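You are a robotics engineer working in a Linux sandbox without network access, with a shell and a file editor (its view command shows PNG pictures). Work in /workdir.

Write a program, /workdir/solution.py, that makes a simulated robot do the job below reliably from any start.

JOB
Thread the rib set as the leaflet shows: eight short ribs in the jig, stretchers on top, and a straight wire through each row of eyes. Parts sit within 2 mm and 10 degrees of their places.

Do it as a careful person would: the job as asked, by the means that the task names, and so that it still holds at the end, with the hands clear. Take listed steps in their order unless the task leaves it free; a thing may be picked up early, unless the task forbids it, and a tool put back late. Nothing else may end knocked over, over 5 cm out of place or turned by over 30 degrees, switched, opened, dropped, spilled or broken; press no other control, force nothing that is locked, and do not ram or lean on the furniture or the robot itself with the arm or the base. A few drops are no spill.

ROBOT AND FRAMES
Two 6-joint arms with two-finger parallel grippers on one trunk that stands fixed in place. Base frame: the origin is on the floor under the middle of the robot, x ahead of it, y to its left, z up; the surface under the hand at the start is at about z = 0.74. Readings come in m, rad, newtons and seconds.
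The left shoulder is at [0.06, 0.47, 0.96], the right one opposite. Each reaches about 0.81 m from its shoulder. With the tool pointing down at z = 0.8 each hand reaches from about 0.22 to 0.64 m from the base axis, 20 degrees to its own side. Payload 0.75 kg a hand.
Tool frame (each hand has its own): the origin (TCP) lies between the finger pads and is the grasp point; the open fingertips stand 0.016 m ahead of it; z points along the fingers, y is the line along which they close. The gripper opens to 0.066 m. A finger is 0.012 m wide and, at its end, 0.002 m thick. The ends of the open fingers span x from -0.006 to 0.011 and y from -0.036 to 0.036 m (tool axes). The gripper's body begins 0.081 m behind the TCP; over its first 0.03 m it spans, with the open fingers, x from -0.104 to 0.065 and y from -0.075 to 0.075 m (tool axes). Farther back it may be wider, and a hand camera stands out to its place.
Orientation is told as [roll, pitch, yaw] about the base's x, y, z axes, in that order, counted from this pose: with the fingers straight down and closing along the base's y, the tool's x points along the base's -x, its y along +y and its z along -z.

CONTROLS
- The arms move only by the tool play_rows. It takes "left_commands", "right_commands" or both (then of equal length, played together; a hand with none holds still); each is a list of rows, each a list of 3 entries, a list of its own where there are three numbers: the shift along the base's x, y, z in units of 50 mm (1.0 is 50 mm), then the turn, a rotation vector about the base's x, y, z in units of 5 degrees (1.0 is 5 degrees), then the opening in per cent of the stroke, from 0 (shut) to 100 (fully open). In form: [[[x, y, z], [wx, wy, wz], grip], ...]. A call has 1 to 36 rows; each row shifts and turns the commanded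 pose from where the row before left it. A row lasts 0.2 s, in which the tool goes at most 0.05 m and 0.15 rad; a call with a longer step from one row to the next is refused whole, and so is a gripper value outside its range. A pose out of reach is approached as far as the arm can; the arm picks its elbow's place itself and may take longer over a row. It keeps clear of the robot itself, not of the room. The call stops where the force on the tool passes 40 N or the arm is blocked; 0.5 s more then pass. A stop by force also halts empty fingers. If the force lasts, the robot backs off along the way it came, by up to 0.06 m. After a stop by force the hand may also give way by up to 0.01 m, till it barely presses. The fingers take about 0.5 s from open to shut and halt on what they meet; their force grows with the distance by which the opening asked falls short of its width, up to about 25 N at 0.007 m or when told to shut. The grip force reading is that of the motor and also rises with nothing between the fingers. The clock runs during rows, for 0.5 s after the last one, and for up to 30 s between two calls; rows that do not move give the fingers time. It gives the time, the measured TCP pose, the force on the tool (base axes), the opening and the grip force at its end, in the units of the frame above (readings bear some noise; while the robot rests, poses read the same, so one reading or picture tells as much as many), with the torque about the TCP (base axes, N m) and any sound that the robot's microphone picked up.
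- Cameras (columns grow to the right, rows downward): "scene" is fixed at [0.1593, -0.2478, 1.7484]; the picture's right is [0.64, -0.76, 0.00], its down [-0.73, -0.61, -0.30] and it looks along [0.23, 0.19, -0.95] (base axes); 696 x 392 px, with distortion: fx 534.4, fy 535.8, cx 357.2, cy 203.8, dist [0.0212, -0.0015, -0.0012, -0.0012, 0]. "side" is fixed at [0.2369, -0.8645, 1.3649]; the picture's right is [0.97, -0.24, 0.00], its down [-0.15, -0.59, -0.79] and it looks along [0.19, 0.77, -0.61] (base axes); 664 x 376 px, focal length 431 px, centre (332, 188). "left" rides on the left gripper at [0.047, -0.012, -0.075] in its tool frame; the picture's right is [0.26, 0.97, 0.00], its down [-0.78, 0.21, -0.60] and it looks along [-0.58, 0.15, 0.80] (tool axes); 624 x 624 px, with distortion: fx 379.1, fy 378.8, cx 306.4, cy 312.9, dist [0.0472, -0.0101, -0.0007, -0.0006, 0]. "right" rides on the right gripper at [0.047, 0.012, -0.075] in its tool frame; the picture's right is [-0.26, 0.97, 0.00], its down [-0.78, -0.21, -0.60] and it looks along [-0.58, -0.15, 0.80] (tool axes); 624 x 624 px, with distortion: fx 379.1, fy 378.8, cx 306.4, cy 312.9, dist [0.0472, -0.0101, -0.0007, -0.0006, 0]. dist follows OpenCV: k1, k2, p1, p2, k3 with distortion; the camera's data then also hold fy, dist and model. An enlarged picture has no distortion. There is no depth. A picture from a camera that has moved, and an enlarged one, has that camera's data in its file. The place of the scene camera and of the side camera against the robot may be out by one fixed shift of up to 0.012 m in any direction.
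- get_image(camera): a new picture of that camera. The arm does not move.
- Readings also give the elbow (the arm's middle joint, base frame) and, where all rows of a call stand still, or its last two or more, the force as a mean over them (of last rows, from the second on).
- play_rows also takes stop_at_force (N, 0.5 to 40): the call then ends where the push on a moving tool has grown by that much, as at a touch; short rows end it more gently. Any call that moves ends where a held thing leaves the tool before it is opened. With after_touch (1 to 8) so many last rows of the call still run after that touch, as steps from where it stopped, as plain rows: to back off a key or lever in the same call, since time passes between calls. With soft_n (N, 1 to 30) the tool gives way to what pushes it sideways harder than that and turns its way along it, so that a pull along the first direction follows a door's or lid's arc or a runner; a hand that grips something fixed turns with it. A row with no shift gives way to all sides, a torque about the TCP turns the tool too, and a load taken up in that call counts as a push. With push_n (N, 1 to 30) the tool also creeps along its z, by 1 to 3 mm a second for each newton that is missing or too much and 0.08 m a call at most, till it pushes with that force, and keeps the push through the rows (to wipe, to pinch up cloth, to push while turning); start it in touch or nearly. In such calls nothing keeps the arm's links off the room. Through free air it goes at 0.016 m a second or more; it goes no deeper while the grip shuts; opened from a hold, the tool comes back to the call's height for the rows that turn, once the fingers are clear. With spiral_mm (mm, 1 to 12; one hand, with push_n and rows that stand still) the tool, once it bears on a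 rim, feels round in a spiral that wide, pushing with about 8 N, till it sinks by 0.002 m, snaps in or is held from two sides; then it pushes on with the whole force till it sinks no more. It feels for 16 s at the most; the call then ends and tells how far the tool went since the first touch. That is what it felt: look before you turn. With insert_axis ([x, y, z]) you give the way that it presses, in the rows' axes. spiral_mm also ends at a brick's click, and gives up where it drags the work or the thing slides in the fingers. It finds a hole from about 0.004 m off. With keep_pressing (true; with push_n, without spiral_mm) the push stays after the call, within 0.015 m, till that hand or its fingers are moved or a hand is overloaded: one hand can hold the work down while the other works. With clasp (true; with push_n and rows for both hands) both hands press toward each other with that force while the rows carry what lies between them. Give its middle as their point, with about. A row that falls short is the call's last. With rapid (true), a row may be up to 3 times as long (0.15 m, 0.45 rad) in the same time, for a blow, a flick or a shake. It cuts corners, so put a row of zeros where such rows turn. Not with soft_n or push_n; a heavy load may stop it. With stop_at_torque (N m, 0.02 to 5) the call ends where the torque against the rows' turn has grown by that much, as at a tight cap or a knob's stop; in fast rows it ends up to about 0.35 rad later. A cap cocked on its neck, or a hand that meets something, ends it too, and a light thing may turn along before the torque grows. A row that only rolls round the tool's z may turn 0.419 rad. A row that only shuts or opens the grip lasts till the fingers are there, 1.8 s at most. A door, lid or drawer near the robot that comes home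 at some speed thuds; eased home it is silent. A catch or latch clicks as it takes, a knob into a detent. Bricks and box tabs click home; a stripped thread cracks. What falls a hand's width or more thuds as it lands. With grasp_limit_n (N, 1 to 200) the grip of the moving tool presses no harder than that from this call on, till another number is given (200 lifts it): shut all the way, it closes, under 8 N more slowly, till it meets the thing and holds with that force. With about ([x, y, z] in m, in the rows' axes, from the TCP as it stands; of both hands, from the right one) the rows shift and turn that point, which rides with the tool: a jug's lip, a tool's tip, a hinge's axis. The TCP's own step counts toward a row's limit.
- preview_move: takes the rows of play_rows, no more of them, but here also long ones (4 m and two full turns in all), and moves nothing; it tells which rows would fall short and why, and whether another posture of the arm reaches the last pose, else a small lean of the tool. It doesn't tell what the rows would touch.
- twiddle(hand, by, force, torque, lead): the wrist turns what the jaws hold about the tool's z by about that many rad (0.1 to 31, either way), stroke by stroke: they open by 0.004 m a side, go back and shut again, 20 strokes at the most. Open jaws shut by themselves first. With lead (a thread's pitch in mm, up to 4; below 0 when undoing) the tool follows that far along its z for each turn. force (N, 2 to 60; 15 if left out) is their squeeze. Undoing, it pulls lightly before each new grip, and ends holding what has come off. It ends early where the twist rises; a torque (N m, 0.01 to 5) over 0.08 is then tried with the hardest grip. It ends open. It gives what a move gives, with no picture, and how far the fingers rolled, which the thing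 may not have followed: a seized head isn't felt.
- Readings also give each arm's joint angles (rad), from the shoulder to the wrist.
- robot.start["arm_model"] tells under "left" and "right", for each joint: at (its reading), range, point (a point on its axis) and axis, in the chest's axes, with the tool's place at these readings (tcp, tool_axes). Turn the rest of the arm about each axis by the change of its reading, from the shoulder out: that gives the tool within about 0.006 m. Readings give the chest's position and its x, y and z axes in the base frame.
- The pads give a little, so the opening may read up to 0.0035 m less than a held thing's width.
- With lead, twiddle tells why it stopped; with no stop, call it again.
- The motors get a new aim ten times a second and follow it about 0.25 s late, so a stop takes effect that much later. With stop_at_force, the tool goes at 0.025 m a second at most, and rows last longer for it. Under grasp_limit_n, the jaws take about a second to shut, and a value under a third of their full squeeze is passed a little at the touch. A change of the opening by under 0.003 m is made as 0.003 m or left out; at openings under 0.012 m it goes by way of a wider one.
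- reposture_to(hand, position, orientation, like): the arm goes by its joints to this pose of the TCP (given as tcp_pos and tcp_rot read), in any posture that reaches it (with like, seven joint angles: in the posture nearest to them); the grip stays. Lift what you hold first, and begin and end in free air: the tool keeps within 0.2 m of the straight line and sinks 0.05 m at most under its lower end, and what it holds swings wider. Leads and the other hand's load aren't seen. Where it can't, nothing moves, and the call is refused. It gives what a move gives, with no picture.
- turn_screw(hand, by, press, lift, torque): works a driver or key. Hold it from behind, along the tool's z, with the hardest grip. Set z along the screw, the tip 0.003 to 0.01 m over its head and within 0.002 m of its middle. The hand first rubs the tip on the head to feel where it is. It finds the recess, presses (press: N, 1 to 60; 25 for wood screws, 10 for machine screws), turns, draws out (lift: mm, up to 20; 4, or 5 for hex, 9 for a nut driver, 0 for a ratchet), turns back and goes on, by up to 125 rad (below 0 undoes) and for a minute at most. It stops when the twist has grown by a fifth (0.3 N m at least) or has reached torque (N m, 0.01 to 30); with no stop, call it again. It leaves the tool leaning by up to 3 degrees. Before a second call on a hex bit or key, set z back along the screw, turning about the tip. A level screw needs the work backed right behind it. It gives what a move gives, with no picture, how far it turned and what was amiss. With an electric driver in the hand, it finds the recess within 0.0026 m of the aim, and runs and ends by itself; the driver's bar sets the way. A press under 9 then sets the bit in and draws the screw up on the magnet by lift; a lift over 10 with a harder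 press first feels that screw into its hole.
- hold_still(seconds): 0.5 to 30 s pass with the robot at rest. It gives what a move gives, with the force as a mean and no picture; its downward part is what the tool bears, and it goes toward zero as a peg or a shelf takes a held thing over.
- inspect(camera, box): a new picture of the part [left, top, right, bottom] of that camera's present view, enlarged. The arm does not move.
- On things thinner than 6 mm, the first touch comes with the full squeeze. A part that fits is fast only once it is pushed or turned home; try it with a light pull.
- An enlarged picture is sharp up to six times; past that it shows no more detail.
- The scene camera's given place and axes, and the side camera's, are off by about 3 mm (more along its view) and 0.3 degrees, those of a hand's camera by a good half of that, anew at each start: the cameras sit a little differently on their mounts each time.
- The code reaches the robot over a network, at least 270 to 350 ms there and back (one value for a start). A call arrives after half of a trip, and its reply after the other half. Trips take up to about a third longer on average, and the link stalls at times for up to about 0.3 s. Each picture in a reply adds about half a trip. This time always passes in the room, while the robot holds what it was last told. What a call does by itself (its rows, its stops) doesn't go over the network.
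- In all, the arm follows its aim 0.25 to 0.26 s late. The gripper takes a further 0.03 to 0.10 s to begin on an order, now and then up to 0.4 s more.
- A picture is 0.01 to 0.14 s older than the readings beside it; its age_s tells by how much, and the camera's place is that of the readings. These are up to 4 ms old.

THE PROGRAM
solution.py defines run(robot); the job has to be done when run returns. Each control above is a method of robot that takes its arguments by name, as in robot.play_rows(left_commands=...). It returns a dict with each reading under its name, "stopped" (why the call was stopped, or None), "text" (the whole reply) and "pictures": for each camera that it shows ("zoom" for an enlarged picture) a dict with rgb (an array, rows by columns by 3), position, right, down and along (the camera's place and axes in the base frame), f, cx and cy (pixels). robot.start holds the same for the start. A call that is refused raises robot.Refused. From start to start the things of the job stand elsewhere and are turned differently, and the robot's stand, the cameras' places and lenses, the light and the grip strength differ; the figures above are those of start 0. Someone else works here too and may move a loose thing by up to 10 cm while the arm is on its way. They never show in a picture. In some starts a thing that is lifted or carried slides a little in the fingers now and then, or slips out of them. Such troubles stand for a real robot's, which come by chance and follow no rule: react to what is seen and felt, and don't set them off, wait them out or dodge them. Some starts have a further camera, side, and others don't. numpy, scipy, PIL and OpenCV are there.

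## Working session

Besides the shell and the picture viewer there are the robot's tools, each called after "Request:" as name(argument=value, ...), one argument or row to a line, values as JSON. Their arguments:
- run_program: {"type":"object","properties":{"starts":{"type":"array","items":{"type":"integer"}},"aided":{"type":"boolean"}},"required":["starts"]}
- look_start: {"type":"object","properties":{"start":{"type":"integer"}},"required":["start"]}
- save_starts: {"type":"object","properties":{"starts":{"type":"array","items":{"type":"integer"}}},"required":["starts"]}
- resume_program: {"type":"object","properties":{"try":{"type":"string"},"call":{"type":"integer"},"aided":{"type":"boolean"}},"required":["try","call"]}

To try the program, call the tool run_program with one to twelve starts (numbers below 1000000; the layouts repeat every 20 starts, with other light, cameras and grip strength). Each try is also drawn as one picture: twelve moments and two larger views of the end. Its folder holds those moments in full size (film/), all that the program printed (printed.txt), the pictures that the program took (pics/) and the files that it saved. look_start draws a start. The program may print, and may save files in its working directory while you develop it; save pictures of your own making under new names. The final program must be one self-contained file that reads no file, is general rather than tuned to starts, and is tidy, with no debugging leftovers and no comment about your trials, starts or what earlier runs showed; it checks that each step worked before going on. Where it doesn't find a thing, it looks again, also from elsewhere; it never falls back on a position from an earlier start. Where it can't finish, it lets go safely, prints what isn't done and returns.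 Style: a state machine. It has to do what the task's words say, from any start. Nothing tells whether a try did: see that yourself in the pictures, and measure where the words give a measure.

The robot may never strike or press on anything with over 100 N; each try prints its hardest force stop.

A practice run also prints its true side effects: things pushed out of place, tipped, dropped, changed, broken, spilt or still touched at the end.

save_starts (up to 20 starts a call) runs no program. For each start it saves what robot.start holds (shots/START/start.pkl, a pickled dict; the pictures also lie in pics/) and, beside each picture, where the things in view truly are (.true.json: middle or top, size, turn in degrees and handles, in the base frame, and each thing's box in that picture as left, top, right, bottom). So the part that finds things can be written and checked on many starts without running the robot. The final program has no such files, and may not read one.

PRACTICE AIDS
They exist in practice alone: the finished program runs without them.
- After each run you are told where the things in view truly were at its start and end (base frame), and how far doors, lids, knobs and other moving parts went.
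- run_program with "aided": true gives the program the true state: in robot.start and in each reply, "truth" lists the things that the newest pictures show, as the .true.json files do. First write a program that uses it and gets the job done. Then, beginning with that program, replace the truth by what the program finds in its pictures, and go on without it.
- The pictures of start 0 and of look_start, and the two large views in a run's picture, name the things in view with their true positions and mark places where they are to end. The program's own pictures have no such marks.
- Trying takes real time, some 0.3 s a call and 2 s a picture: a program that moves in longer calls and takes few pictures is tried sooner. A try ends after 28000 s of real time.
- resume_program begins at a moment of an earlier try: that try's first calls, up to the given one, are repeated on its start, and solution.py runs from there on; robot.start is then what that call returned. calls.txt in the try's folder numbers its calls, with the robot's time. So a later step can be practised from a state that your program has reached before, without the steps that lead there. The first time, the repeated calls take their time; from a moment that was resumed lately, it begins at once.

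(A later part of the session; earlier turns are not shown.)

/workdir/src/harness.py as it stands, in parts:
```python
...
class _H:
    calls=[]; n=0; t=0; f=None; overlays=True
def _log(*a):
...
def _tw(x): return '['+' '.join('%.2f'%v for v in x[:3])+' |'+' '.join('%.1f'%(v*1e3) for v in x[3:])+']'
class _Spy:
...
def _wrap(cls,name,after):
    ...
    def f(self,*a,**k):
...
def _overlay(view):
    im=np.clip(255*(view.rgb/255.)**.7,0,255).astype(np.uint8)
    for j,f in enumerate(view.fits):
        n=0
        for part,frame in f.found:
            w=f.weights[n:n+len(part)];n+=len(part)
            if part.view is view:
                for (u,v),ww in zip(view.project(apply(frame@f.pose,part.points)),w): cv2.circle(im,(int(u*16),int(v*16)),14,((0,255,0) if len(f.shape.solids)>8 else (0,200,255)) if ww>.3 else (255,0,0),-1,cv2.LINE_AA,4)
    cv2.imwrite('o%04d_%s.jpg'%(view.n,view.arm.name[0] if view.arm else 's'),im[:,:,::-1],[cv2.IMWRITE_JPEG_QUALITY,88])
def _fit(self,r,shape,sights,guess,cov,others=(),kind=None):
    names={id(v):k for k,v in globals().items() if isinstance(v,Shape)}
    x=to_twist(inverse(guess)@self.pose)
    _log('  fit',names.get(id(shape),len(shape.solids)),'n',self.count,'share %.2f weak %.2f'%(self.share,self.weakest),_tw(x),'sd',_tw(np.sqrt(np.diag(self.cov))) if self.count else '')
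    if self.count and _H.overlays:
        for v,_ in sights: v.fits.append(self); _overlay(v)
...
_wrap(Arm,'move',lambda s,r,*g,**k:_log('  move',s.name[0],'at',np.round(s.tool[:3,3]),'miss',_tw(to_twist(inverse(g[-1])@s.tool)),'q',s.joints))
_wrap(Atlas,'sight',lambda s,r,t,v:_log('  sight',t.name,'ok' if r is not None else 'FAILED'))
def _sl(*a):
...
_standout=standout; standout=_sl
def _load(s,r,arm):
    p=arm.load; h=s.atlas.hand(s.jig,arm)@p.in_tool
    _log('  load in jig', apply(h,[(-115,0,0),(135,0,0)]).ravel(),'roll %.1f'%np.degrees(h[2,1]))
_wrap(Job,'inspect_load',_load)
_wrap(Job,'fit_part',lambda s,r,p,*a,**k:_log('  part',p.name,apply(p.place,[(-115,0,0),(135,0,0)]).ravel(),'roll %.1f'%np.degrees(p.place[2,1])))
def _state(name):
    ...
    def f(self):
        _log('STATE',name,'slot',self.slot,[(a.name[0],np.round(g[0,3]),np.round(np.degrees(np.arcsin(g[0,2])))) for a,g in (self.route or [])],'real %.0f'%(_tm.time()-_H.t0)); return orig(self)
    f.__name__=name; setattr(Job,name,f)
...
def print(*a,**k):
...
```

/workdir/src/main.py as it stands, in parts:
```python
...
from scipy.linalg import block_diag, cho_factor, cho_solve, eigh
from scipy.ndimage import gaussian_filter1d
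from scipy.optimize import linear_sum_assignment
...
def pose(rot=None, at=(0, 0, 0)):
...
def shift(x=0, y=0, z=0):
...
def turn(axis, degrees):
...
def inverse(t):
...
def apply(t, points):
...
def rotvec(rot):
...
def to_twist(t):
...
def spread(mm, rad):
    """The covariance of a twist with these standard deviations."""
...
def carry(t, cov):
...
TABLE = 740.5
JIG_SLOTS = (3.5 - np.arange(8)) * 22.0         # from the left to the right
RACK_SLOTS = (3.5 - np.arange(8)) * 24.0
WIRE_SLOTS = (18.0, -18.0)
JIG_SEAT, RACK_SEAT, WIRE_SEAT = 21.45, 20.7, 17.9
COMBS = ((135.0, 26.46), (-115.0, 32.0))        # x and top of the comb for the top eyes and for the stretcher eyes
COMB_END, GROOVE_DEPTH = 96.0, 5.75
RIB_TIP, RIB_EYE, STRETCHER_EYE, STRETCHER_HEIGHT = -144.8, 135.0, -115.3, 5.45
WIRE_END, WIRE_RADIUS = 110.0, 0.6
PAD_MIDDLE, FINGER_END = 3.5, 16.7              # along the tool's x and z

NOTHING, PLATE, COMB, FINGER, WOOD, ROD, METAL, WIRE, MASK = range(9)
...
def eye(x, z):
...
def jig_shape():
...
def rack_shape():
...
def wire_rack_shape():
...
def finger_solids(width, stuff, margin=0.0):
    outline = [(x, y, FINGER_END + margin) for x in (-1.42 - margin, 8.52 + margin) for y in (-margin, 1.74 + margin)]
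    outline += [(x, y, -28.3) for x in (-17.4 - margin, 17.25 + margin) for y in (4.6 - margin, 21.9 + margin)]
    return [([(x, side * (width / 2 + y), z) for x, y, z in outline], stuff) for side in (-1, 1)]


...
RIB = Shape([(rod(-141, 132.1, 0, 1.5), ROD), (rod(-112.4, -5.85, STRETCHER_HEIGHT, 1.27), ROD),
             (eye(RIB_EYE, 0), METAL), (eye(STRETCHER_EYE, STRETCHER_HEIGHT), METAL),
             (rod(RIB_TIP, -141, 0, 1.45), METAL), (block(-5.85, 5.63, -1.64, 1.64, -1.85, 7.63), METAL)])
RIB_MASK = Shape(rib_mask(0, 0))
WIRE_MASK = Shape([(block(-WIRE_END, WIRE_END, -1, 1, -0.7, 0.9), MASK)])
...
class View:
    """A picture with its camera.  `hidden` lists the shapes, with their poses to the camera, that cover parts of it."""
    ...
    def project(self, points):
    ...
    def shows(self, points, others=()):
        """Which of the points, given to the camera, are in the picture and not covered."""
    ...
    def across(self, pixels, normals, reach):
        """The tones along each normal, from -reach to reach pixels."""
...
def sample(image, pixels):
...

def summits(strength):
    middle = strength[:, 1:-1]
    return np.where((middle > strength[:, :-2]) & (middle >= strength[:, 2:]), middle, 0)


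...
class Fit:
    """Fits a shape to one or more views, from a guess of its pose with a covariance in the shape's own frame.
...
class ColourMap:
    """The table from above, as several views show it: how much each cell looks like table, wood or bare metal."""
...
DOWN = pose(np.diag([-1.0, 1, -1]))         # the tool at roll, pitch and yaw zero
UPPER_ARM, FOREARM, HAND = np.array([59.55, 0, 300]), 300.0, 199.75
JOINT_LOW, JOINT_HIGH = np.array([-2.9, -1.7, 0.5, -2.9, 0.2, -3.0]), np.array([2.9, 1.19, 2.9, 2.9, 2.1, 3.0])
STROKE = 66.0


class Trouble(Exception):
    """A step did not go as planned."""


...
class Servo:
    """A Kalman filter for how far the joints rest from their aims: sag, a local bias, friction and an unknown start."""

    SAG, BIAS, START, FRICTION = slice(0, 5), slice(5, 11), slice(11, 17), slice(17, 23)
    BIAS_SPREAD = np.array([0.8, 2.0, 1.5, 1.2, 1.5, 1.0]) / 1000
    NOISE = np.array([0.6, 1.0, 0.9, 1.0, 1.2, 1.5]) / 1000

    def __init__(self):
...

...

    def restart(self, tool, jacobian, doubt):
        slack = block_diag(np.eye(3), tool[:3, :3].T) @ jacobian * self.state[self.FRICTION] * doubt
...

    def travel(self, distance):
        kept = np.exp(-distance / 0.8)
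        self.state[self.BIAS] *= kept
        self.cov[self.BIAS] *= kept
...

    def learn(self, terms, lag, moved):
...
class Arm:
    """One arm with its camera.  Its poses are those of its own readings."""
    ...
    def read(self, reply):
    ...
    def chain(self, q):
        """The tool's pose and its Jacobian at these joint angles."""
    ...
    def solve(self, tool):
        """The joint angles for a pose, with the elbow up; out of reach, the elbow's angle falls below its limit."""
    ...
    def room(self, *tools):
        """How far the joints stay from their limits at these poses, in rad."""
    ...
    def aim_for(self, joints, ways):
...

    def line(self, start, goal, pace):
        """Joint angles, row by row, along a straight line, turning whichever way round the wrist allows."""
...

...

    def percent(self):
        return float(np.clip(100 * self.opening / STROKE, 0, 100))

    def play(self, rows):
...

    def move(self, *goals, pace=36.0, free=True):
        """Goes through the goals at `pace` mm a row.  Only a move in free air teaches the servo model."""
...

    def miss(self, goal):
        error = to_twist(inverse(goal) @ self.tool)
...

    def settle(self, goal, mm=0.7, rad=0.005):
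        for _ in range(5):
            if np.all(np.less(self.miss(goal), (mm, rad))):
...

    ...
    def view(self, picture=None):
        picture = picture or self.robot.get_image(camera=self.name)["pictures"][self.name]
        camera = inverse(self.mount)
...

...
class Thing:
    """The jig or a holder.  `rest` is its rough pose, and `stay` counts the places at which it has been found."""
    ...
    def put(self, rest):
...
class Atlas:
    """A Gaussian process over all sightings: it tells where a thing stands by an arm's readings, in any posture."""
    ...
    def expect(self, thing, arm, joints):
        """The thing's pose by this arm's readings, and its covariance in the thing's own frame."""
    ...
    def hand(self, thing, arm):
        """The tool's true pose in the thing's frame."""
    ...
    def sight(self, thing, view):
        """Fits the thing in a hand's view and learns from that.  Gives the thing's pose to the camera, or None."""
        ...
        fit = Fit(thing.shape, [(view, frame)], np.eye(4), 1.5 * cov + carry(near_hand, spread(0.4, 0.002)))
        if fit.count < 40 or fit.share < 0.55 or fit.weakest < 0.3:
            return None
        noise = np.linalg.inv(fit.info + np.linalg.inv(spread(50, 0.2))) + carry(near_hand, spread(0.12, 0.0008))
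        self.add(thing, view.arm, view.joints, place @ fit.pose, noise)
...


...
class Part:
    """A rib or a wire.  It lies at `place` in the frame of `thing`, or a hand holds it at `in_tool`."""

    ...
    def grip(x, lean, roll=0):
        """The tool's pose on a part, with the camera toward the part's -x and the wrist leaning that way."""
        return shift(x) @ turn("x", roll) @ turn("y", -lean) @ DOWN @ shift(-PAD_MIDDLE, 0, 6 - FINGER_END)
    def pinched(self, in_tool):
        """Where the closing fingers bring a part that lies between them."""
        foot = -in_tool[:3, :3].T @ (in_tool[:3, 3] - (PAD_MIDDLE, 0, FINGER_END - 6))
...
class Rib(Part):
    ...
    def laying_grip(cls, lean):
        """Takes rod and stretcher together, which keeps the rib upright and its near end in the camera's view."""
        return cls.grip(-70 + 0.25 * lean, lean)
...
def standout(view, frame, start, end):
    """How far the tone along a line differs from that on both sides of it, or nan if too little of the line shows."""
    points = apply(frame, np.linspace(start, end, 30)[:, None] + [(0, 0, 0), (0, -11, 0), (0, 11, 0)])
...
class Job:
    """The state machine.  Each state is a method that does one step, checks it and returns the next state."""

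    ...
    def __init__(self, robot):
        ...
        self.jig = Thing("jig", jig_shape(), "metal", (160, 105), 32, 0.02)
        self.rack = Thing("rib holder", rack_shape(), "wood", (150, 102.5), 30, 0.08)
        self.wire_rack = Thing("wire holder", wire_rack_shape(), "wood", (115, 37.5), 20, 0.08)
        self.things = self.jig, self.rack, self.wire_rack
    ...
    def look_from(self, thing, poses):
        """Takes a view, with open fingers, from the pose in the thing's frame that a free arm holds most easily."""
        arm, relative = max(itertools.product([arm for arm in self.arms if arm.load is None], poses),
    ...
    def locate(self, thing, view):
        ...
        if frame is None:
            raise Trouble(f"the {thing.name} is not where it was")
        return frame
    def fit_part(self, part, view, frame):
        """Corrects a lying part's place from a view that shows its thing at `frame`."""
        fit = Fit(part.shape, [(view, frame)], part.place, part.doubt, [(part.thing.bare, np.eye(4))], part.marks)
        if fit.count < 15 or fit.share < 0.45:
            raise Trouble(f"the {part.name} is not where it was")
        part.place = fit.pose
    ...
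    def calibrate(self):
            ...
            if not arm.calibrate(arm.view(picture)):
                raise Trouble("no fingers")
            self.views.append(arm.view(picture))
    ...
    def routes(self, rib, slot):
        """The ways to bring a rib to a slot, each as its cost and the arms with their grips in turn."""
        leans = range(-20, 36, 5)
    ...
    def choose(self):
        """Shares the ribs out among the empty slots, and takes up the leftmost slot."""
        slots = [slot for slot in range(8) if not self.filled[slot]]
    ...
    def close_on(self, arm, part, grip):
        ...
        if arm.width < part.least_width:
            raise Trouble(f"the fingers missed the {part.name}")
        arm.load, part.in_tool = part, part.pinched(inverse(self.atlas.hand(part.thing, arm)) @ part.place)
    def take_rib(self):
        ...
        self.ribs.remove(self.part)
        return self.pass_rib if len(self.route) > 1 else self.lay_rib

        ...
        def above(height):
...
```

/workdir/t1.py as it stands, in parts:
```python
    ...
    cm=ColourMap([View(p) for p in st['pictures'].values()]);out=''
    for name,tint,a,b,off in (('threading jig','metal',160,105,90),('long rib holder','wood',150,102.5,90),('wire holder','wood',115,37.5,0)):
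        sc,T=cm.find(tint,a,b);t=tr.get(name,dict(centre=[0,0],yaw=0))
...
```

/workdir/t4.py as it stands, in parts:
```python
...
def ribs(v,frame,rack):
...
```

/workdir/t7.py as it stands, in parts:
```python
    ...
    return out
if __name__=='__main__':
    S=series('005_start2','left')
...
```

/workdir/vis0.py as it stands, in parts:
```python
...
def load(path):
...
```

View /workdir/tmp/m.png

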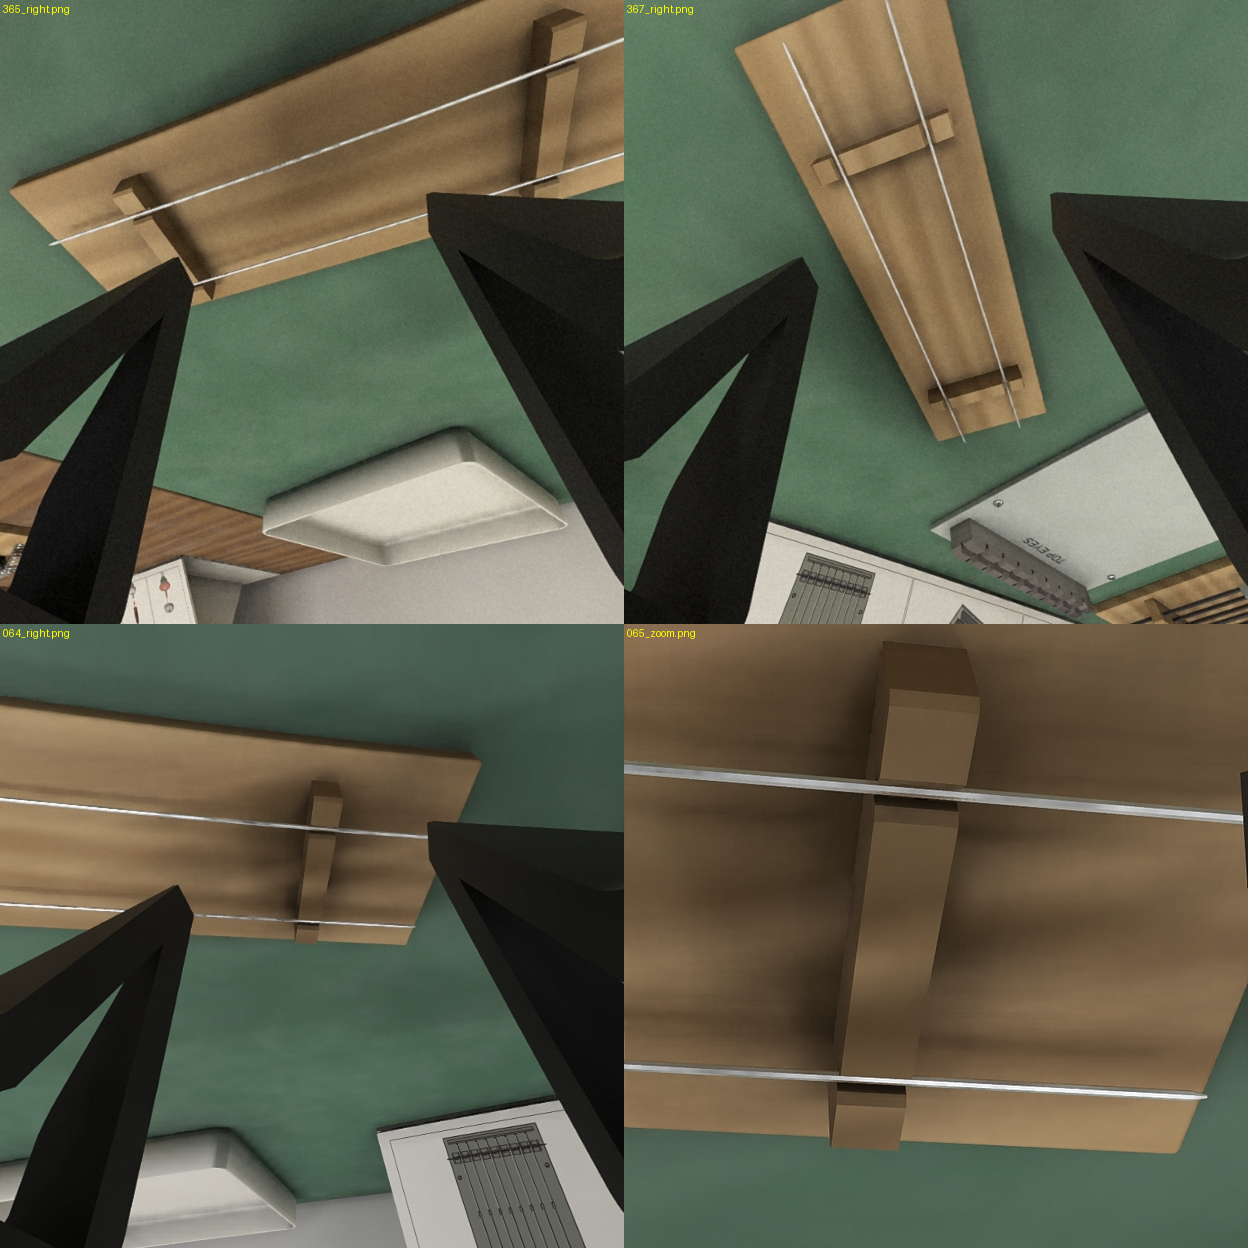

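```bash
cd /workdir; python3 - <<'E'
import re
p='src/p1_shapes.py'; s=open(p).read()
s=s.replace("from scipy.ndimage import gaussian_filter1d","from scipy.ndimage import gaussian_filter1d, maximum_filter1d")
s=s.replace("PAD_MIDDLE, FINGER_END = 3.5, 16.7              # along the tool's x and z","PAD_MIDDLE, FINGER_END = 3.5, 16.7              # along the tool's x and z\nFINGER_THICKNESS, FINGER_SLOPE = 1.74, 24.1     # at its end, and of its outer face in degrees")
s=s.replace("for y in (-margin, 1.74 + margin)]","\n               for y in (-margin, FINGER_THICKNESS + margin)]").replace("8.52 + margin) \n","8.52 + margin)\n")
open(p,'w').write(s)

p='src/p2_vision.py'; s=open(p).read()
s=s.replace('''def summits(strength):''','''class Ridges:
    """Points on the axis of a wire where a view should show it, as a thin bright line."""

    def __init__(self, view, shape, place, others, stations=np.linspace(4 - WIRE_END, WIRE_END - 4, 140)):
        points = np.outer(stations, (1, 0, 0))
        self.shown = view.shows(apply(place, points), others)
        self.view, self.points = view, points[self.shown]
        seen = apply(place, self.points)
        self.pixels = view.project(seen)
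        along = view.project(seen + place[:3, 0]) - self.pixels
        self.normals = along[:, ::-1] * (-1, 1) / np.linalg.norm(along, axis=1, keepdims=True)
        self.flank = np.minimum(np.rint(WIRE_RADIUS * view.f[0] / seen[:, 2] + 1.5), 12).astype(int)

    def __len__(self):
        return len(self.points)

    def strength(self, reach):
        """How much brighter than both its flanks each offset from -reach - 1 to reach + 1 is."""
        light = self.view.across(self.pixels, self.normals, reach + 13).mean(2)
        rows, at = np.arange(len(light))[:, None], np.arange(12, 2 * reach + 15)
        flanks = [light[rows, at + way * self.flank[:, None]] for way in (-1, 1)]
        return light[:, at] - np.maximum(*flanks)


def wire_end(view, place, way, others):
    """How far a wire's end at this side reaches past where `place` has it, or None if the view doesn't show that."""
    past = np.arange(-30, 30, 0.25)
    line = Ridges(view, None, place, others, way * (WIRE_END + past))
    if len(line) < 40:
        return None
    past, bright = past[line.shown], line.strength(1).max(1)
    last = np.cumsum(np.minimum(bright, 0.14) - 0.07).argmax()
    clear = 10 < last < len(past) - 10 and past[last + 10] - past[last - 10] < 5.5
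    return past[last] + 0.5 if clear else None


def summits(strength):''')
open(p,'w').write(s)

p='src/p3_arm.py'; s=open(p).read()
s=s.replace('''STROKE = 66.0
''','''STROKE = 66.0
FINGERTIPS = [(0, y, FINGER_END) for y in (-36, 36)]
GRIPPER_BODY = [(x, y, -81) for x in (-104, 65) for y in (-75, 75)]
PLATFORM_EDGE, PLATFORM_TOP = 186.0, 833.0  # the robot's own, between the shoulders
''')
a=s.index("    SAG, BIAS, START"); b=s.index("    def restart(")
s=s[:a]+'''    SAG, BIAS, START, FRICTION, LOADED = slice(0, 5), slice(5, 11), slice(11, 17), slice(17, 23), 23
    BIAS_SPREAD = np.array([0.8, 1.6, 1.2, 0.9, 1.3, 0.8]) / 1000
    NOISE = np.array([0.7, 1.2, 1.6, 1.3, 1.8, 1.6]) / 1000

    def __init__(self):
        self.state = np.r_[15, 7, 12, 5, 7, np.zeros(12), 4.3, 11.5, 7, 2.2, 2.3, 4.7, 7] / 1000
        self.cov = np.diag(np.r_[[0.005] * 5, self.BIAS_SPREAD, np.zeros(6), 0.3 * self.state[17:]] ** 2)

    def terms(self, joints, ways, tool, jacobian):
        """The joints' distance from their aims per unit of the state, after they have moved in these ways."""
        terms = np.zeros((6, len(self.state)))
        reach = np.array([np.cos(joints[0]), np.sin(joints[0]), 0]) @ tool[:3, 2]
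        terms[1, 0] = np.sin(joints[1] + 0.196)
        terms[1, 1] = terms[2, 2] = np.sin(joints[1] + joints[2])
        terms[2, 3], terms[3:5, 4] = reach, -jacobian[2, 3:5] / HAND
        terms[:, self.BIAS], terms[:, self.FRICTION] = np.eye(6), -np.diag(ways)
        terms[1, self.LOADED] = -ways[1] * (terms[1, :2] @ (0.88, 0.41) - 1)
        terms[:, self.START] = np.linalg.solve(jacobian, block_diag(np.eye(3), tool[:3, :3]))
        return terms

'''+s[b:]
s=s.replace("np.exp(-distance / 0.8)","np.exp(-distance / 0.4)")
a=s.index("    def line(self"); b=s.index("    def percent(")
s=s[:a]+'''    def headroom(self, tool):
        """How far the hand and its load pass above the things on the table and above the robot's platform."""
        points = apply(tool, FINGERTIPS + GRIPPER_BODY + (list(self.load.ends()) if self.load else []))
        return (points[:, 2] - np.where(points[:, 0] < PLATFORM_EDGE + 30, PLATFORM_TOP + 25, TABLE + 55)).min()

    def arc(self, goal):
        """Poses along a straight line in joint space, raised where they would pass too low."""
        tools = [self.chain(q)[0] for q in np.linspace(self.joints, self.solve(goal), 25)]
        lifts = np.maximum([-self.headroom(tool) for tool in tools], 0)
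        lifts = gaussian_filter1d(maximum_filter1d(lifts, 7), 1.5, mode="nearest")
        return [shift(z=lift) @ tool for lift, tool in zip(lifts, tools)]

    def timed(self, tools, pace):
        """Joint angles, row by row, along these poses, with a gentle start and end."""
        path = np.array([self.solve(tool) for tool in tools])
        if np.abs(np.diff(path, axis=0)).max() > 1 or path[:, 2].min() < 0.35:
            raise Trouble(f"the {self.name} arm has no way to its goal")
        steps = [to_twist(inverse(a) @ b).reshape(2, 3) for a, b in zip(tools, tools[1:])]
        along = np.r_[0, np.cumsum((np.linalg.norm(steps, axis=2) / (pace, 0.11)).max(1) + 1e-6)]
        ramp = min(3.0, np.sqrt(along[-1]) + 1)
        speed = np.minimum(1, (np.arange(int(np.ceil(along[-1] + ramp))) + 0.5) / ramp)
        parts = np.r_[0, np.cumsum(speed * speed[::-1])]
        return np.array([np.interp(parts * along[-1] / parts[-1], along, angles) for angles in path.T]).T

    def rows_along(self, tools, pace):
        """Command rows along the poses, each aim led ahead of its joint by what sag and friction will take."""
        rows, path = [], self.timed(tools, pace)
        steps = np.diff(path, axis=0)
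        trend = steps * (np.abs(steps).sum() / np.maximum(np.abs(steps).sum(1, keepdims=True), 1e-9))
        for joints, self.ways in zip(path[1:], np.sign(trend) * (np.abs(trend) > Servo.NOISE)):
            aim = self.aim_for(joints, self.ways)
            move, twist = aim[:3, 3] - self.aim[:3, 3], rotvec(aim[:3, :3] @ self.aim[:3, :3].T)
            count = int(max(np.linalg.norm(move) / 49, np.linalg.norm(twist) / 0.148)) + 1
            rows += [[(move / count / 50).tolist(), (np.degrees(twist) / count / 5).tolist(), self.percent()]] * count
            self.aim = aim
        return rows

'''+s[b:]
a=s.index("    def move(self"); b=s.index("    def miss(")
s=s[:a]+'''    def drive(self, rows, free):
        """Plays the rows.  Only a move in free air teaches the servo model."""
        before = self.joints
        self.play(rows)
        self.servo.travel(np.linalg.norm(self.joints - before))
        if free:
            self.servo.learn(self.terms(self.joints, self.ways), self.joints - self.solve(self.aim), self.ways != 0)

    def move(self, *goals, pace=36.0, free=True):
        """Goes straight through the goals at `pace` mm a row."""
        legs = [line(start, goal) for start, goal in zip((self.tool, *goals), goals)]
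        self.drive([row for leg in legs for row in self.rows_along(leg, pace)], free)

    def travel(self, goal, opening=None):
        """Rises clear of the table's things, sets the opening, crosses to above the goal and comes down on it."""
        arc = self.arc(goal)
        self.timed(arc, 36)
        rows = self.rows_along(line(self.tool, arc[0]), 30) if arc[0][2, 3] > self.tool[2, 3] + 2 else []
        self.opening = self.opening if opening is None else opening
        if arc[-1][2, 3] > goal[2, 3] + 5:
            rows += self.rows_along(arc, 36) + self.rows_along(line(arc[-1], goal), 24)
        else:
            rows += self.rows_along(arc[:-1] + [goal], 36)
        self.drive(rows, True)

'''+s[b:]
s=s.replace('''class Trouble(Exception):''','''def line(start, goal):
    step = rotvec(start[:3, :3].T @ goal[:3, :3])
    return [pose(start[:3, :3] @ Rotation.from_rotvec(step * s).as_matrix(), (1 - s) * start[:3, 3] + s * goal[:3, 3])
            for s in np.linspace(0, 1, 9)]


class Trouble(Exception):''')
s=s.replace('''    def settle(self, goal, mm=0.7, rad=0.005):
        for _ in range(5):''','''    def settle(self, goal, mm=1.3, rad=0.007):
        for _ in range(4):''')
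s=s.replace('''        if fit.count < 40 or fit.share < 0.55 or fit.weakest < 0.3:
            return None
''','''        moved = np.linalg.norm((fit.pose @ near_hand - near_hand)[:3, 3])
        if fit.count < 40 or fit.share < 0.55 or (fit.weakest < 0.3 and (moved > 4 or not thing.sightings)):
            return None
''')
open(p,'w').write(s)
E
cat > src/p4_job.py <<'E'


# -------------------------------------------------------------------------------------------------------- the parts

class Part:
    """A rib or a wire.  It lies at `place` in the frame of `thing`, or a hand holds it at `in_tool`."""

    def __init__(self, thing, place):
        self.thing, self.place, self.in_tool = thing, place, None
        self.doubt = spread((1.5, 0.5, 0.4), (0.04, 0.003, 0.003))

    @classmethod
    def grip(cls, x, lean, roll=0):
        """The tool's pose on a part, with the camera toward the part's -x and the wrist leaning that way."""
        return shift(x) @ turn("x", roll) @ turn("y", -lean) @ DOWN @ shift(-PAD_MIDDLE, 0, cls.depth - FINGER_END)

    def ends(self):
        return apply(self.in_tool, [(-self.half_length, 0, 0), (self.half_length, 0, 0)])

    def pads(self):
        """The middle of the pads' hold, in the tool's frame."""
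        return shift(PAD_MIDDLE, 0, FINGER_END - self.depth)

    def pinched(self, in_tool):
        """Where the closing fingers bring a part that lies between them."""
        foot = (inverse(in_tool) @ self.pads())[0, 3]
        along, at = in_tool[:3, 0] * (1, 0, 1), apply(in_tool, (foot, 0, 0)) * (1, 0, 1)
        along /= np.linalg.norm(along)
        up = in_tool[:3, 2] * (1, float(foot > 0), 1)
        side = np.cross(up, along) / np.linalg.norm(np.cross(up, along))
        return pose(np.c_[along, side, np.cross(along, side)], at - foot * along)


class Rib(Part):
    name, shape, mask, marks = "rib", RIB, RIB_MASK, Edges
    half_length, depth, least_width = -RIB_TIP, 6.0, 0.6

    @classmethod
    def laying_grip(cls, lean):
        """Takes rod and stretcher together, which keeps the rib upright and its near end in the camera's view."""
        return cls.grip(-70 + 0.25 * lean, lean)


class Wire(Part):
    """A wire goes in with its -x end ahead."""

    name, shape, mask, marks = "wire", None, WIRE_MASK, Ridges
    half_length, depth, least_width = WIRE_END, 4.0, -1.0
    HOLD = 18.0         # behind the middle, so that the wire's weight is over the comb when the fingers let go

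    @staticmethod
    def pusher(lean, side=1, depth=7.0):
        """The pose at which the outer face of a shut finger stands upright against the wire's +x end."""
        face = FINGER_THICKNESS + depth * np.tan(np.radians(FINGER_SLOPE))
        return (shift(WIRE_END) @ turn("x", lean) @ turn("y", FINGER_SLOPE) @ turn("z", 90 * side) @ DOWN
                @ shift(-PAD_MIDDLE, -face * side, depth - FINGER_END))


def jig_seat(slot):
    return shift(0, JIG_SLOTS[slot], JIG_SEAT)


def wire_seat(row):
    x, top = COMBS[row]
    return shift(x, 0, top - GROOVE_DEPTH + WIRE_RADIUS) @ turn("z", -90)


def threading(row, depth, rise, dip=0.0):
    """A held wire with its tip `depth` into a comb, its hold `rise` over the groove and its tip `dip` under it."""
    pitch = np.degrees((rise + dip) / (WIRE_END + Wire.HOLD))
    hold = shift(WIRE_END + COMB_END - depth + Wire.HOLD, 0, rise)
    return wire_seat(row) @ hold @ turn("y", -pitch) @ shift(-Wire.HOLD)


def standout(view, frame, start, end):
    """How far the tone along a line differs from that on both sides of it, or nan if too little of the line shows."""
    points = apply(frame, np.linspace(start, end, 30)[:, None] + [(0, 0, 0), (0, -11, 0), (0, 11, 0)])
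    shown = view.shows(points).reshape(-1, 3)
    tones = sample(view.tone, view.project(points))
    difference = np.where(shown[:, 1:], np.linalg.norm(tones[:, 1:] - tones[:, :1], axis=2), np.inf).min(1)
    usable = shown[:, 0] & shown[:, 1:].any(1)
    return np.median(difference[usable]) if usable.sum() > 7 else np.nan


# ---------------------------------------------------------------------------------------------------------- the job

class Job:
    """The state machine.  Each state is a method that does one step, checks it and returns the next state."""

    def __init__(self, robot):
        self.robot, self.atlas = robot, Atlas()
        self.left, self.right = self.arms = Arm(robot, "left"), Arm(robot, "right")
        self.jig = Thing("jig", jig_shape(), "metal", (160, 105), 32, 0.02)
        self.rack = Thing("rib holder", rack_shape(), "wood", (150, 102.5), 30, 0.08)
        self.wire_rack = Thing("wire holder", wire_rack_shape(), "wood", (115, 37.5), 20, 0.08)
        self.things = self.jig, self.rack, self.wire_rack
        self.ribs, self.filled, self.threaded = [], [False] * 8, [False] * 2
        self.part = self.slot = self.row = self.route = None

    def run(self):
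        state = self.calibrate
        while state:
            try:
                state = state()
            except Trouble as trouble:
                print(trouble)
                state = None

    # ------------------------------------------------------------------------------------------------------ moving

    def other(self, arm):
        return self.left if arm is self.right else self.right

    def park(self, arm):
        spot = shift(290, 470 * arm.side, 960) @ DOWN
        if arm.miss(spot)[0] > 30:
            arm.travel(spot)

    def visit(self, arm, thing, relative, opening=None):
        """Sends the other arm aside and this one to a pose that is given in a thing's frame."""
        self.park(self.other(arm))
        arm.travel(self.atlas.goal(thing, arm, relative), opening)

    def ease(self, arm, thing, *poses):
        """How comfortably an arm holds these poses in a thing's frame; below zero it can't."""
        clearance = min(apply(relative, GRIPPER_BODY)[:, 2].min() for relative in poses) - 25
        return min(arm.room(*[thing.rest @ relative for relative in poses]), clearance / 100, 0.4)

    # ----------------------------------------------------------------------------------------------------- looking

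    def look_from(self, thing, poses, arms=None):
        """Takes a view, with open fingers, from the pose in the thing's frame that a free arm holds most easily."""
        arm, relative = max(itertools.product([arm for arm in arms or self.arms if arm.load is None], poses),
                            key=lambda pair: self.ease(pair[0], thing, pair[1]))
        self.visit(arm, thing, relative, STROKE)
        return arm.view()

    def find(self, thing):
        """Searches the table for a thing, in the fixed camera's view and in views from high above."""
        for arm in self.arms:
            self.park(arm)
        views = [View(self.robot.get_image(camera="scene")["pictures"]["scene"])]
        free = [arm for arm in self.arms if arm.load is None]
        for arm in sorted(free, key=lambda arm: arm.side, reverse=thing is self.rack):
            self.park(self.other(arm))
            arm.travel(shift(330, 150 * arm.side, 1030) @ DOWN, STROKE)
            views.append(arm.view())
            score, rest = ColourMap(views).find(thing.tint, *thing.half_size)
            if score > 0.45:
                thing.put(rest)
                if self.atlas.sight(thing, views[-1]) is not None:
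                    return
        raise Trouble(f"the {thing.name} is not to be found")

    def locate(self, thing, view):
        frame = self.atlas.sight(thing, view)
        if frame is None:
            raise Trouble(f"the {thing.name} is not where it was")
        return frame

    def expected(self, thing, view):
        return inverse(view.place) @ self.atlas.expect(thing, view.arm, view.joints)[0]

    def fit_part(self, part, view, frame):
        """Corrects a lying part's place from a view that shows its thing at `frame`."""
        fit = Fit(part.shape, [(view, frame)], part.place, part.doubt, [(part.thing.bare, np.eye(4))], part.marks)
        if fit.count < 15 or fit.share < 0.45:
            raise Trouble(f"the {part.name} is not where it was")
        part.place = fit.pose

    def fit_end(self, wire, view, frame):
        """Corrects a lying wire along its axis from an end that the view shows, and tells whether one does."""
        for way in (1, -1):
            past = wire_end(view, frame @ wire.place, way, [(wire.thing.bare, frame)])
            if past is not None:
                wire.place = wire.place @ shift(way * past)
                return True
        return False

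    # ------------------------------------------------------------------------------------------------------ states

    def calibrate(self):
        pictures = self.robot.start.get("pictures") or {}
        self.views = []
        for arm in self.arms:
            if arm.width < STROKE - 1:
                arm.grip(STROKE)
            picture = pictures.get(arm.name) or self.robot.get_image(camera=arm.name)["pictures"][arm.name]
            if not arm.calibrate(arm.view(picture)):
                raise Trouble("no fingers")
            self.views.append(arm.view(picture))
        self.views += [View(picture) for name, picture in pictures.items() if name in ("scene", "side")]
        return self.survey

    def survey(self):
        colours = ColourMap(self.views)
        for thing in self.things:
            score, rest = colours.find(thing.tint, *thing.half_size)
            thing.put(rest)
            if score < 0.45 or all([self.atlas.sight(thing, view) is None for view in self.views[:2]]):
                self.find(thing)
        view = self.look_from(self.rack, [turn("z", side) @ shift(-110, 0, 130) @ DOWN for side in (-90, 90)])
        frame = self.locate(self.rack, view)
        for y in RACK_SLOTS:
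            seat = shift(0, y, RACK_SEAT)
            if standout(view, frame @ seat, (-80, 0, 0), (80, 0, 0)) > 0.15:
                near, far = (standout(view, frame @ seat, (15 * way, 0, 6), (80 * way, 0, 6)) for way in (-1, 1))
                self.ribs.append(Rib(self.rack, seat @ turn("z", 0 if near > far else 180)))
        if len(self.ribs) < 8:
            view = self.look_from(self.jig, [turn("z", side) @ shift(-110, 0, 130) @ DOWN for side in (-90, 90)])
            frame = self.locate(self.jig, view)
            self.filled = [standout(view, frame @ jig_seat(slot), (-80, 0, 0), (80, 0, 0)) > 0.15 for slot in range(8)]
        return self.choose

    def routes(self, rib, slot):
        """The ways to bring a rib to a slot, each as its cost and the arms with their grips in turn."""
        for arm, lean in itertools.product(self.arms, range(-20, 36, 5)):
            grip = Rib.laying_grip(lean)
            least = min(self.ease(arm, self.jig, jig_seat(slot) @ grip), self.ease(arm, rib.thing, rib.place @ grip))
            if least > 0.1:
                yield abs(lean - 5) / 400 - least, [(arm, grip)]
        for taker in self.arms:
            giver, grip = self.other(taker), Rib.laying_grip(25)
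            laying = self.ease(taker, self.jig, jig_seat(slot) @ grip)
            for x, lean in itertools.product((70, 50), (0, -15, 10)):
                first = Rib.grip(x, lean)
                least = min(self.ease(giver, rib.thing, rib.place @ first), laying)
                if least > 0.1:
                    yield 1 - least + (70 - x + lean) / 400, [(giver, first), (taker, grip)]

    def choose(self):
        """Shares the ribs out among the empty slots, and takes up the leftmost slot."""
        slots = [slot for slot in range(8) if not self.filled[slot]]
        if not slots:
            return self.finish if all(self.threaded) else self.take_wire
        best = [[min(self.routes(rib, slot), key=lambda route: route[0], default=(100, None)) for rib in self.ribs]
                for slot in slots]
        chosen = linear_sum_assignment([[cost for cost, _ in row] for row in best])[1][0]
        self.slot, self.part, self.route = slots[0], self.ribs[chosen], best[0][chosen][1]
        if self.route is None:
            raise Trouble("no way")
        return self.take_rib

    def take(self, arm, part, grip):
        thing = part.thing
        self.visit(arm, thing, part.place @ grip @ shift(z=-55), STROKE)
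        view = arm.view()
        self.fit_part(part, view, self.locate(thing, view))
        arm.grip(15)
        self.close_on(arm, part, grip)
        arm.move(shift(z=12) @ arm.tool, pace=8, free=False)

    def close_on(self, arm, part, grip):
        goal = self.atlas.goal(part.thing, arm, part.place @ grip)
        arm.move(goal @ shift(z=-14), goal, pace=14)
        arm.settle(goal, 2, 0.012)
        view = arm.view()
        self.atlas.sight(part.thing, view)
        self.fit_part(part, view, self.expected(part.thing, view))
        arm.settle(self.atlas.goal(part.thing, arm, part.place @ grip), 1.5, 0.012)
        arm.grip(0)
        if arm.width < part.least_width:
            raise Trouble(f"the fingers missed the {part.name}")
        arm.load, part.in_tool = part, part.pinched(inverse(self.atlas.hand(part.thing, arm)) @ part.place)

    def take_rib(self):
        self.take(self.route[0][0], self.part, self.route[0][1])
        self.ribs.remove(self.part)
        return self.pass_rib if len(self.route) > 1 else self.lay_rib

    def pass_rib(self):
        (giver, _), (taker, grip), rib = *self.route, self.part
        meeting = inverse(self.jig.rest) @ shift(380, 0, TABLE + 95) @ turn("z", 90 * giver.side)
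        self.visit(giver, self.jig, meeting @ inverse(rib.in_tool))
        rib.thing, rib.place = self.jig, self.atlas.hand(self.jig, giver) @ rib.in_tool
        rib.doubt = spread(2.5, (0.04, 0.015, 0.015))
        taker.travel(self.atlas.goal(self.jig, taker, rib.place @ grip @ shift(z=-50)), STROKE)
        view = taker.view()
        view.hidden.append((RIB_MASK, self.expected(self.jig, view) @ rib.place))
        self.atlas.sight(self.jig, view)
        view.hidden.pop()
        self.fit_part(rib, view, self.expected(self.jig, view))
        rib.doubt = spread(1, (0.04, 0.006, 0.006))
        taker.grip(15)
        self.close_on(taker, rib, grip)
        giver.load = None
        giver.grip(20)
        giver.move(giver.tool @ shift(z=-40))
        self.route = self.route[1:]
        return self.lay_rib

    def inspect_load(self, arm):
        """Checks how the held part sits in the fingers, and gives that view with the part masked."""
        part, view, camera = arm.load, arm.view(), inverse(arm.mount)
        doubt = carry(inverse(part.in_tool) @ part.pads(), spread((1, 0.3, 1), (0.003, 0.01, 0.003)))
        doubt[3, 3] += 0.03 ** 2
        fit = Fit(part.shape, [(view, camera)], part.in_tool, doubt, kind=part.marks)
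        if fit.share < 0.3:
            raise Trouble(f"{part.name} not seen in hand")
        part.in_tool = fit.pose
        view.hidden.append((part.mask, camera @ part.in_tool))
        return view

    def holding(self, arm, place):
        """The reading at which the arm holds its load at this place in the jig's frame."""
        return self.atlas.goal(self.jig, arm, place @ inverse(arm.load.in_tool))

    def lay_rib(self):
        arm, rib, seat = self.route[0][0], self.part, jig_seat(self.slot)
        self.visit(arm, self.jig, shift(z=22) @ seat @ inverse(rib.in_tool))
        self.locate(self.jig, self.inspect_load(arm))
        arm.move(self.holding(arm, shift(z=13) @ seat), pace=8)
        arm.settle(self.holding(arm, shift(z=13) @ seat))
        arm.move(self.holding(arm, shift(z=-0.3) @ seat), pace=3, free=False)
        self.locate(self.jig, self.inspect_load(arm))
        arm.load = None
        arm.grip(14)
        arm.move(shift(z=15) @ arm.tool, pace=10)
        rib.thing, rib.place, rib.doubt = self.jig, seat, spread(1.2, (0.1, 0.01, 0.01))
        return self.check_rib

    def check_rib(self):
        arm, rib = self.route[0][0], self.part
        self.visit(arm, self.jig, shift(-10, 0, 70) @ rib.place @ self.route[0][1], STROKE)
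        view = arm.view()
        self.fit_part(rib, view, self.locate(self.jig, view))
        self.filled[self.slot] = True
        return self.choose

    def take_wire(self):
        self.row, arm = self.threaded.index(False), self.right
        poses = [turn("z", side) @ shift(-40, 0, 130) @ DOWN for side in (0, 180)]
        view = self.look_from(self.wire_rack, poses, [arm])
        frame, wires = self.locate(self.wire_rack, view), []
        for y in WIRE_SLOTS:
            wire = Wire(self.wire_rack, shift(0, y, WIRE_SEAT))
            try:
                self.fit_part(wire, view, frame)
                self.fit_end(wire, view, frame)
                wires += [wire, Wire(self.wire_rack, wire.place @ turn("z", 180))]
            except Trouble:
                pass
        options = []
        for wire, lean, first, roll in itertools.product(wires, range(-25, 11, 5), (0, -15, 15), range(-35, 36, 5)):
            ends = [threading(self.row, depth, 2, dip) @ Wire.grip(Wire.HOLD, lean, roll) for depth, dip in ((0, 0), (118, 9))]
            grip = Wire.grip(Wire.HOLD, lean, first)
            least = min(self.ease(arm, self.jig, *ends), self.ease(arm, wire.thing, wire.place @ grip))
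            options.append((least - (abs(lean + 15) + abs(first) + abs(roll)) / 500, wire, grip, roll - first))
        _, self.part, grip, self.roll = max(options, key=lambda option: option[0])
        self.route = [(arm, grip)]
        self.take(arm, self.part, grip)
        return self.thread_wire

    def thread_wire(self):
        arm, wire, roll = self.route[0][0], self.part, turn("x", self.roll)

        def held(depth, rise, dip):
            return self.holding(arm, threading(self.row, depth, rise, dip) @ roll)

        self.visit(arm, self.jig, threading(self.row, 112, 24, -24) @ roll @ inverse(wire.in_tool))
        self.locate(self.jig, self.inspect_load(arm))
        arm.move(held(9, 24, -24), held(9, 11, -9), pace=20)
        self.inspect_load(arm)
        arm.settle(held(9, 11, -9))
        arm.move(held(9, 2.5, 2), pace=3, free=False)
        for depth, dip in ((24, 4.5), (54, 6), (86, 7.5), (117, 9)):
            arm.move(held(depth, 2.5, dip), pace=5, free=False)
        view = arm.view()
        self.locate(self.jig, view)
        wire.thing, wire.place = self.jig, threading(self.row, 117, 0)
        wire.doubt = spread((3, 0.5, 2), (0.01, 0.004, 0.01))
        arm.load = None
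        arm.grip(14)
        arm.move(shift(z=15) @ arm.tool, pace=10)
        return self.push_wire

    def measure_wire(self, arm, wire):
        end = wire.place @ shift(WIRE_END)
        middle = shift(end[0, 3], (end[1, 3] - COMB_END) / 2, end[2, 3])
        view = self.look_from(self.jig, [middle @ turn("y", -lean) @ turn("x", roll) @ shift(15, 0, 60) @ DOWN
                                         for lean in (0, 15, 30) for roll in (0, 15, 25)], [arm])
        frame = self.locate(self.jig, view)
        self.fit_part(wire, view, frame)
        if not self.fit_end(wire, view, frame):
            raise Trouble("no wire end")
        return (inverse(wire_seat(self.row)) @ wire.place)[0, 3]

    def push_wire(self):
        arm, wire, seat = self.route[0][0], self.part, wire_seat(self.row)
        pusher = max((Wire.pusher(lean) for lean in (0, -10, 10, -20, 20, -30, 30)),
                     key=lambda pusher: self.ease(arm, self.jig, seat @ pusher, seat @ shift(100) @ pusher))
        for _ in range(4):
            out = self.measure_wire(arm, wire)
            if out < 1:
                break
            left = 3.0 if out > 10 else 0.0
            self.visit(arm, self.jig, seat @ shift(out + 10, 0, 20) @ pusher, 0)
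            arm.move(*[self.atlas.goal(self.jig, arm, seat @ shift(out + gap, 0, -1) @ pusher) for gap in (10, 4)], pace=8)
            arm.move(self.atlas.goal(self.jig, arm, seat @ shift(left, 0, 1) @ pusher), pace=6)
            arm.view()
            arm.move(self.atlas.goal(self.jig, arm, seat @ shift(left + 10, 0, 3) @ pusher), pace=8)
            wire.place = seat @ shift(left)
        self.threaded[self.row] = True
        return self.choose

    def finish(self):
        for arm in self.arms:
            self.park(arm)


def run(robot):
    Job(robot).run()
E
python3 - <<'E'
p='/workdir/src/harness.py'; s=open(p).read()
s=s.replace("""_wrap(Atlas,'sight'""","""_wrap(Arm,'travel',lambda s,r,g,*a,**k:_log('  travel',s.name[0],'at',np.round(s.tool[:3,3]),'miss',_tw(to_twist(inverse(g)@s.tool)),'q',s.joints))
def _we(*a):
    r=_wire_end(*a); _log('  wire_end',a[2],r); return r
_wire_end=wire_end; wire_end=_we
_wrap(Atlas,'sight'""")
s=s.replace("if len(f.shape.solids)>8 else","if f.shape and len(f.shape.solids)>8 else")
s=s.replace("names.get(id(shape),len(shape.solids))","names.get(id(shape),len(shape.solids) if shape else 'wire')")
s=s.replace("apply(h,[(-115,0,0),(135,0,0)])","apply(h,_pts(p))").replace("apply(p.place,[(-115,0,0),(135,0,0)])","apply(p.place,_pts(p))")
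s=s.replace("def _load(","def _pts(p): return [(-115,0,0),(135,0,0)] if p.name=='rib' else [(-110,0,0),(110,0,0)]\ndef _load(")
s=s.replace("[(a.name[0],np.round(g[0,3]),np.round(np.degrees(np.arcsin(g[0,2]))))","[(a.name[0],round(float(g[0,3])),round(float(np.degrees(np.arcsin(g[0,2])))))")
s=s.replace("calls=[]; n=0; t=0;","calls=[]; n=0; t=0; t0=0;")
open(p,'w').write(s)
E
./build.sh; cat > sim.py <<'E'
"""Kinematic dry run (no vision): checks plans and paths on all layouts."""
from dv import *
import main
def truth(n):
    out={}
    for cam in ('scene','left','right'):
        t=json.load(open(f'shots/{n}/pics/000_{cam}.true.json')); L=t if isinstance(t,list) else t.get('things',t)
        for x in L: out[x['name']]=x
    return out
class Rob:
    def __init__(s,start): s.start=start; s.rows=0
def dry(n,verbose=False):
    start=pickle.load(open(f'shots/{n}/start.pkl','rb')); T=truth(n); rob=Rob(start); job=Job(rob); notes=[]
    for th,nm in zip(job.things,('threading jig','long rib holder','wire holder')):
        x=T[nm]; th.put(shift(x['centre'][0]*1e3,x['centre'][1]*1e3,TABLE)@turn('z',x['yaw']+(90 if th is not job.wire_rack else 0)))
    job.ribs=[Rib(job.rack,shift(0,y,RACK_SEAT)@turn('z',180*(k in(2,5)))) for k,y in enumerate(RACK_SLOTS)]
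    worst={'room':9,'low':999}
    def drive(s,rows,free):
        rob.rows+=len(rows); s.tool=s._end; s.joints=s.solve(s.tool)
    timed=Arm.timed
    def tm(s,tools,pace):
        p=timed(s,tools,pace); s._end=tools[-1]; worst['room']=min(worst['room'],s.room(*tools)); worst['dq']=max(worst.get('dq',0),np.abs(np.diff(p,axis=0)).max()); return p
    Arm.timed=tm; Arm.drive=drive
    def grip(s,o): s.opening=o; s.width=max(o,1.8)
    Arm.grip=grip; Arm.view=lambda s,p=None:type('V',(),dict(arm=s,joints=s.joints,place=s.tool@s.mount,hidden=[]))()
    Atlas.sight=lambda s,t,v:np.eye(4); Job.fit_part=lambda *a:None; Job.fit_end=lambda *a:True; Job.inspect_load=lambda s,a:a.view()
    state=job.choose
    try:
        while state:
            nm=state.__name__; state=state()
            if nm=='take_wire': g=job.route[0][1]; notes.append(('lean %.0f'%np.degrees(np.arcsin(g[0,2])),'roll %.0f+%d'%(np.degrees(np.arctan2(g[1,2],-g[2,2])),job.roll)))
            if nm=='pass_rib': notes.append('H')
    except Trouble as e: notes.append((nm,str(e)))
    Arm.timed=timed
    print(n,'rows',rob.rows,'room %.2f dq %.2f'%(worst['room'],worst['dq']),notes)
if __name__=='__main__':
    for n in map(int,sys.argv[1:]): dry(n)
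E
time (python3 sim.py 0 2 4 6 8 10 & python3 sim.py 1 3 5 7 9 11; wait)
```

```text
1 rows 1164 room 0.30 dq 0.22 ['H', ('lean -20', 'roll 0+0'), ('lean -15', 'roll 0+-10')]
3 rows 1138 room 0.14 dq 0.18 [('lean -15', 'roll 0+15'), ('lean -15', 'roll 0+-10')]
5 rows 1110 room 0.28 dq 0.18 [('lean -15', 'roll 0+25'), ('lean -15', 'roll 0+-5')]
7 rows 1108 room 0.16 dq 0.17 [('lean -15', 'roll 0+25'), ('lean -15', 'roll 0+-5')]
9 rows 1168 room 0.30 dq 0.22 ['H', ('lean -20', 'roll 0+0'), ('lean -15', 'roll 0+-10')]
0 rows 1475 room 0.17 dq 0.21 ['H', 'H', 'H', ('lean -15', 'roll 0+0'), ('lean -15', 'roll 0+-10')]
2 rows 1112 room -0.08 dq 0.21 [('lean -15', 'roll 0+35'), ('lean -15', 'roll 0+0')]
4 rows 1358 room 0.31 dq 0.21 ['H', 'H', 'H', ('lean -15', 'roll 0+0'), ('lean -15', 'roll 0+-10')]
6 rows 1560 room 0.06 dq 0.19 ['H', 'H', 'H', 'H', 'H', ('lean -20', 'roll 0+0'), ('lean -15', 'roll 0+-5')]
8 rows 1099 room 0.27 dq 0.16 [('lean -20', 'roll 0+15'), ('lean -15', 'roll 0+-10')]
10 rows 1177 room 0.12 dq 0.19 ['H', ('lean -10', 'roll 0+20'), ('lean -15', 'roll 0+-5')]Traceback (most recent call last):
  File "/workdir/sim.py", line 37, in <module>
    for n in map(int,sys.argv[1:]): dry(n)
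                                    ~~~^^^
  File "/workdir/sim.py", line 15, in dry
    x=T[nm]; th.put(shift(x['centre'][0]*1e3,x['centre'][1]*1e3,TABLE)@turn('z',x['yaw']+(90 if th is not job.wire_rack else 0)))
      ~^^^^
KeyError: 'wire holder'

real	0m21.418s
user	0m37.289s
sys	0m0.265s
```

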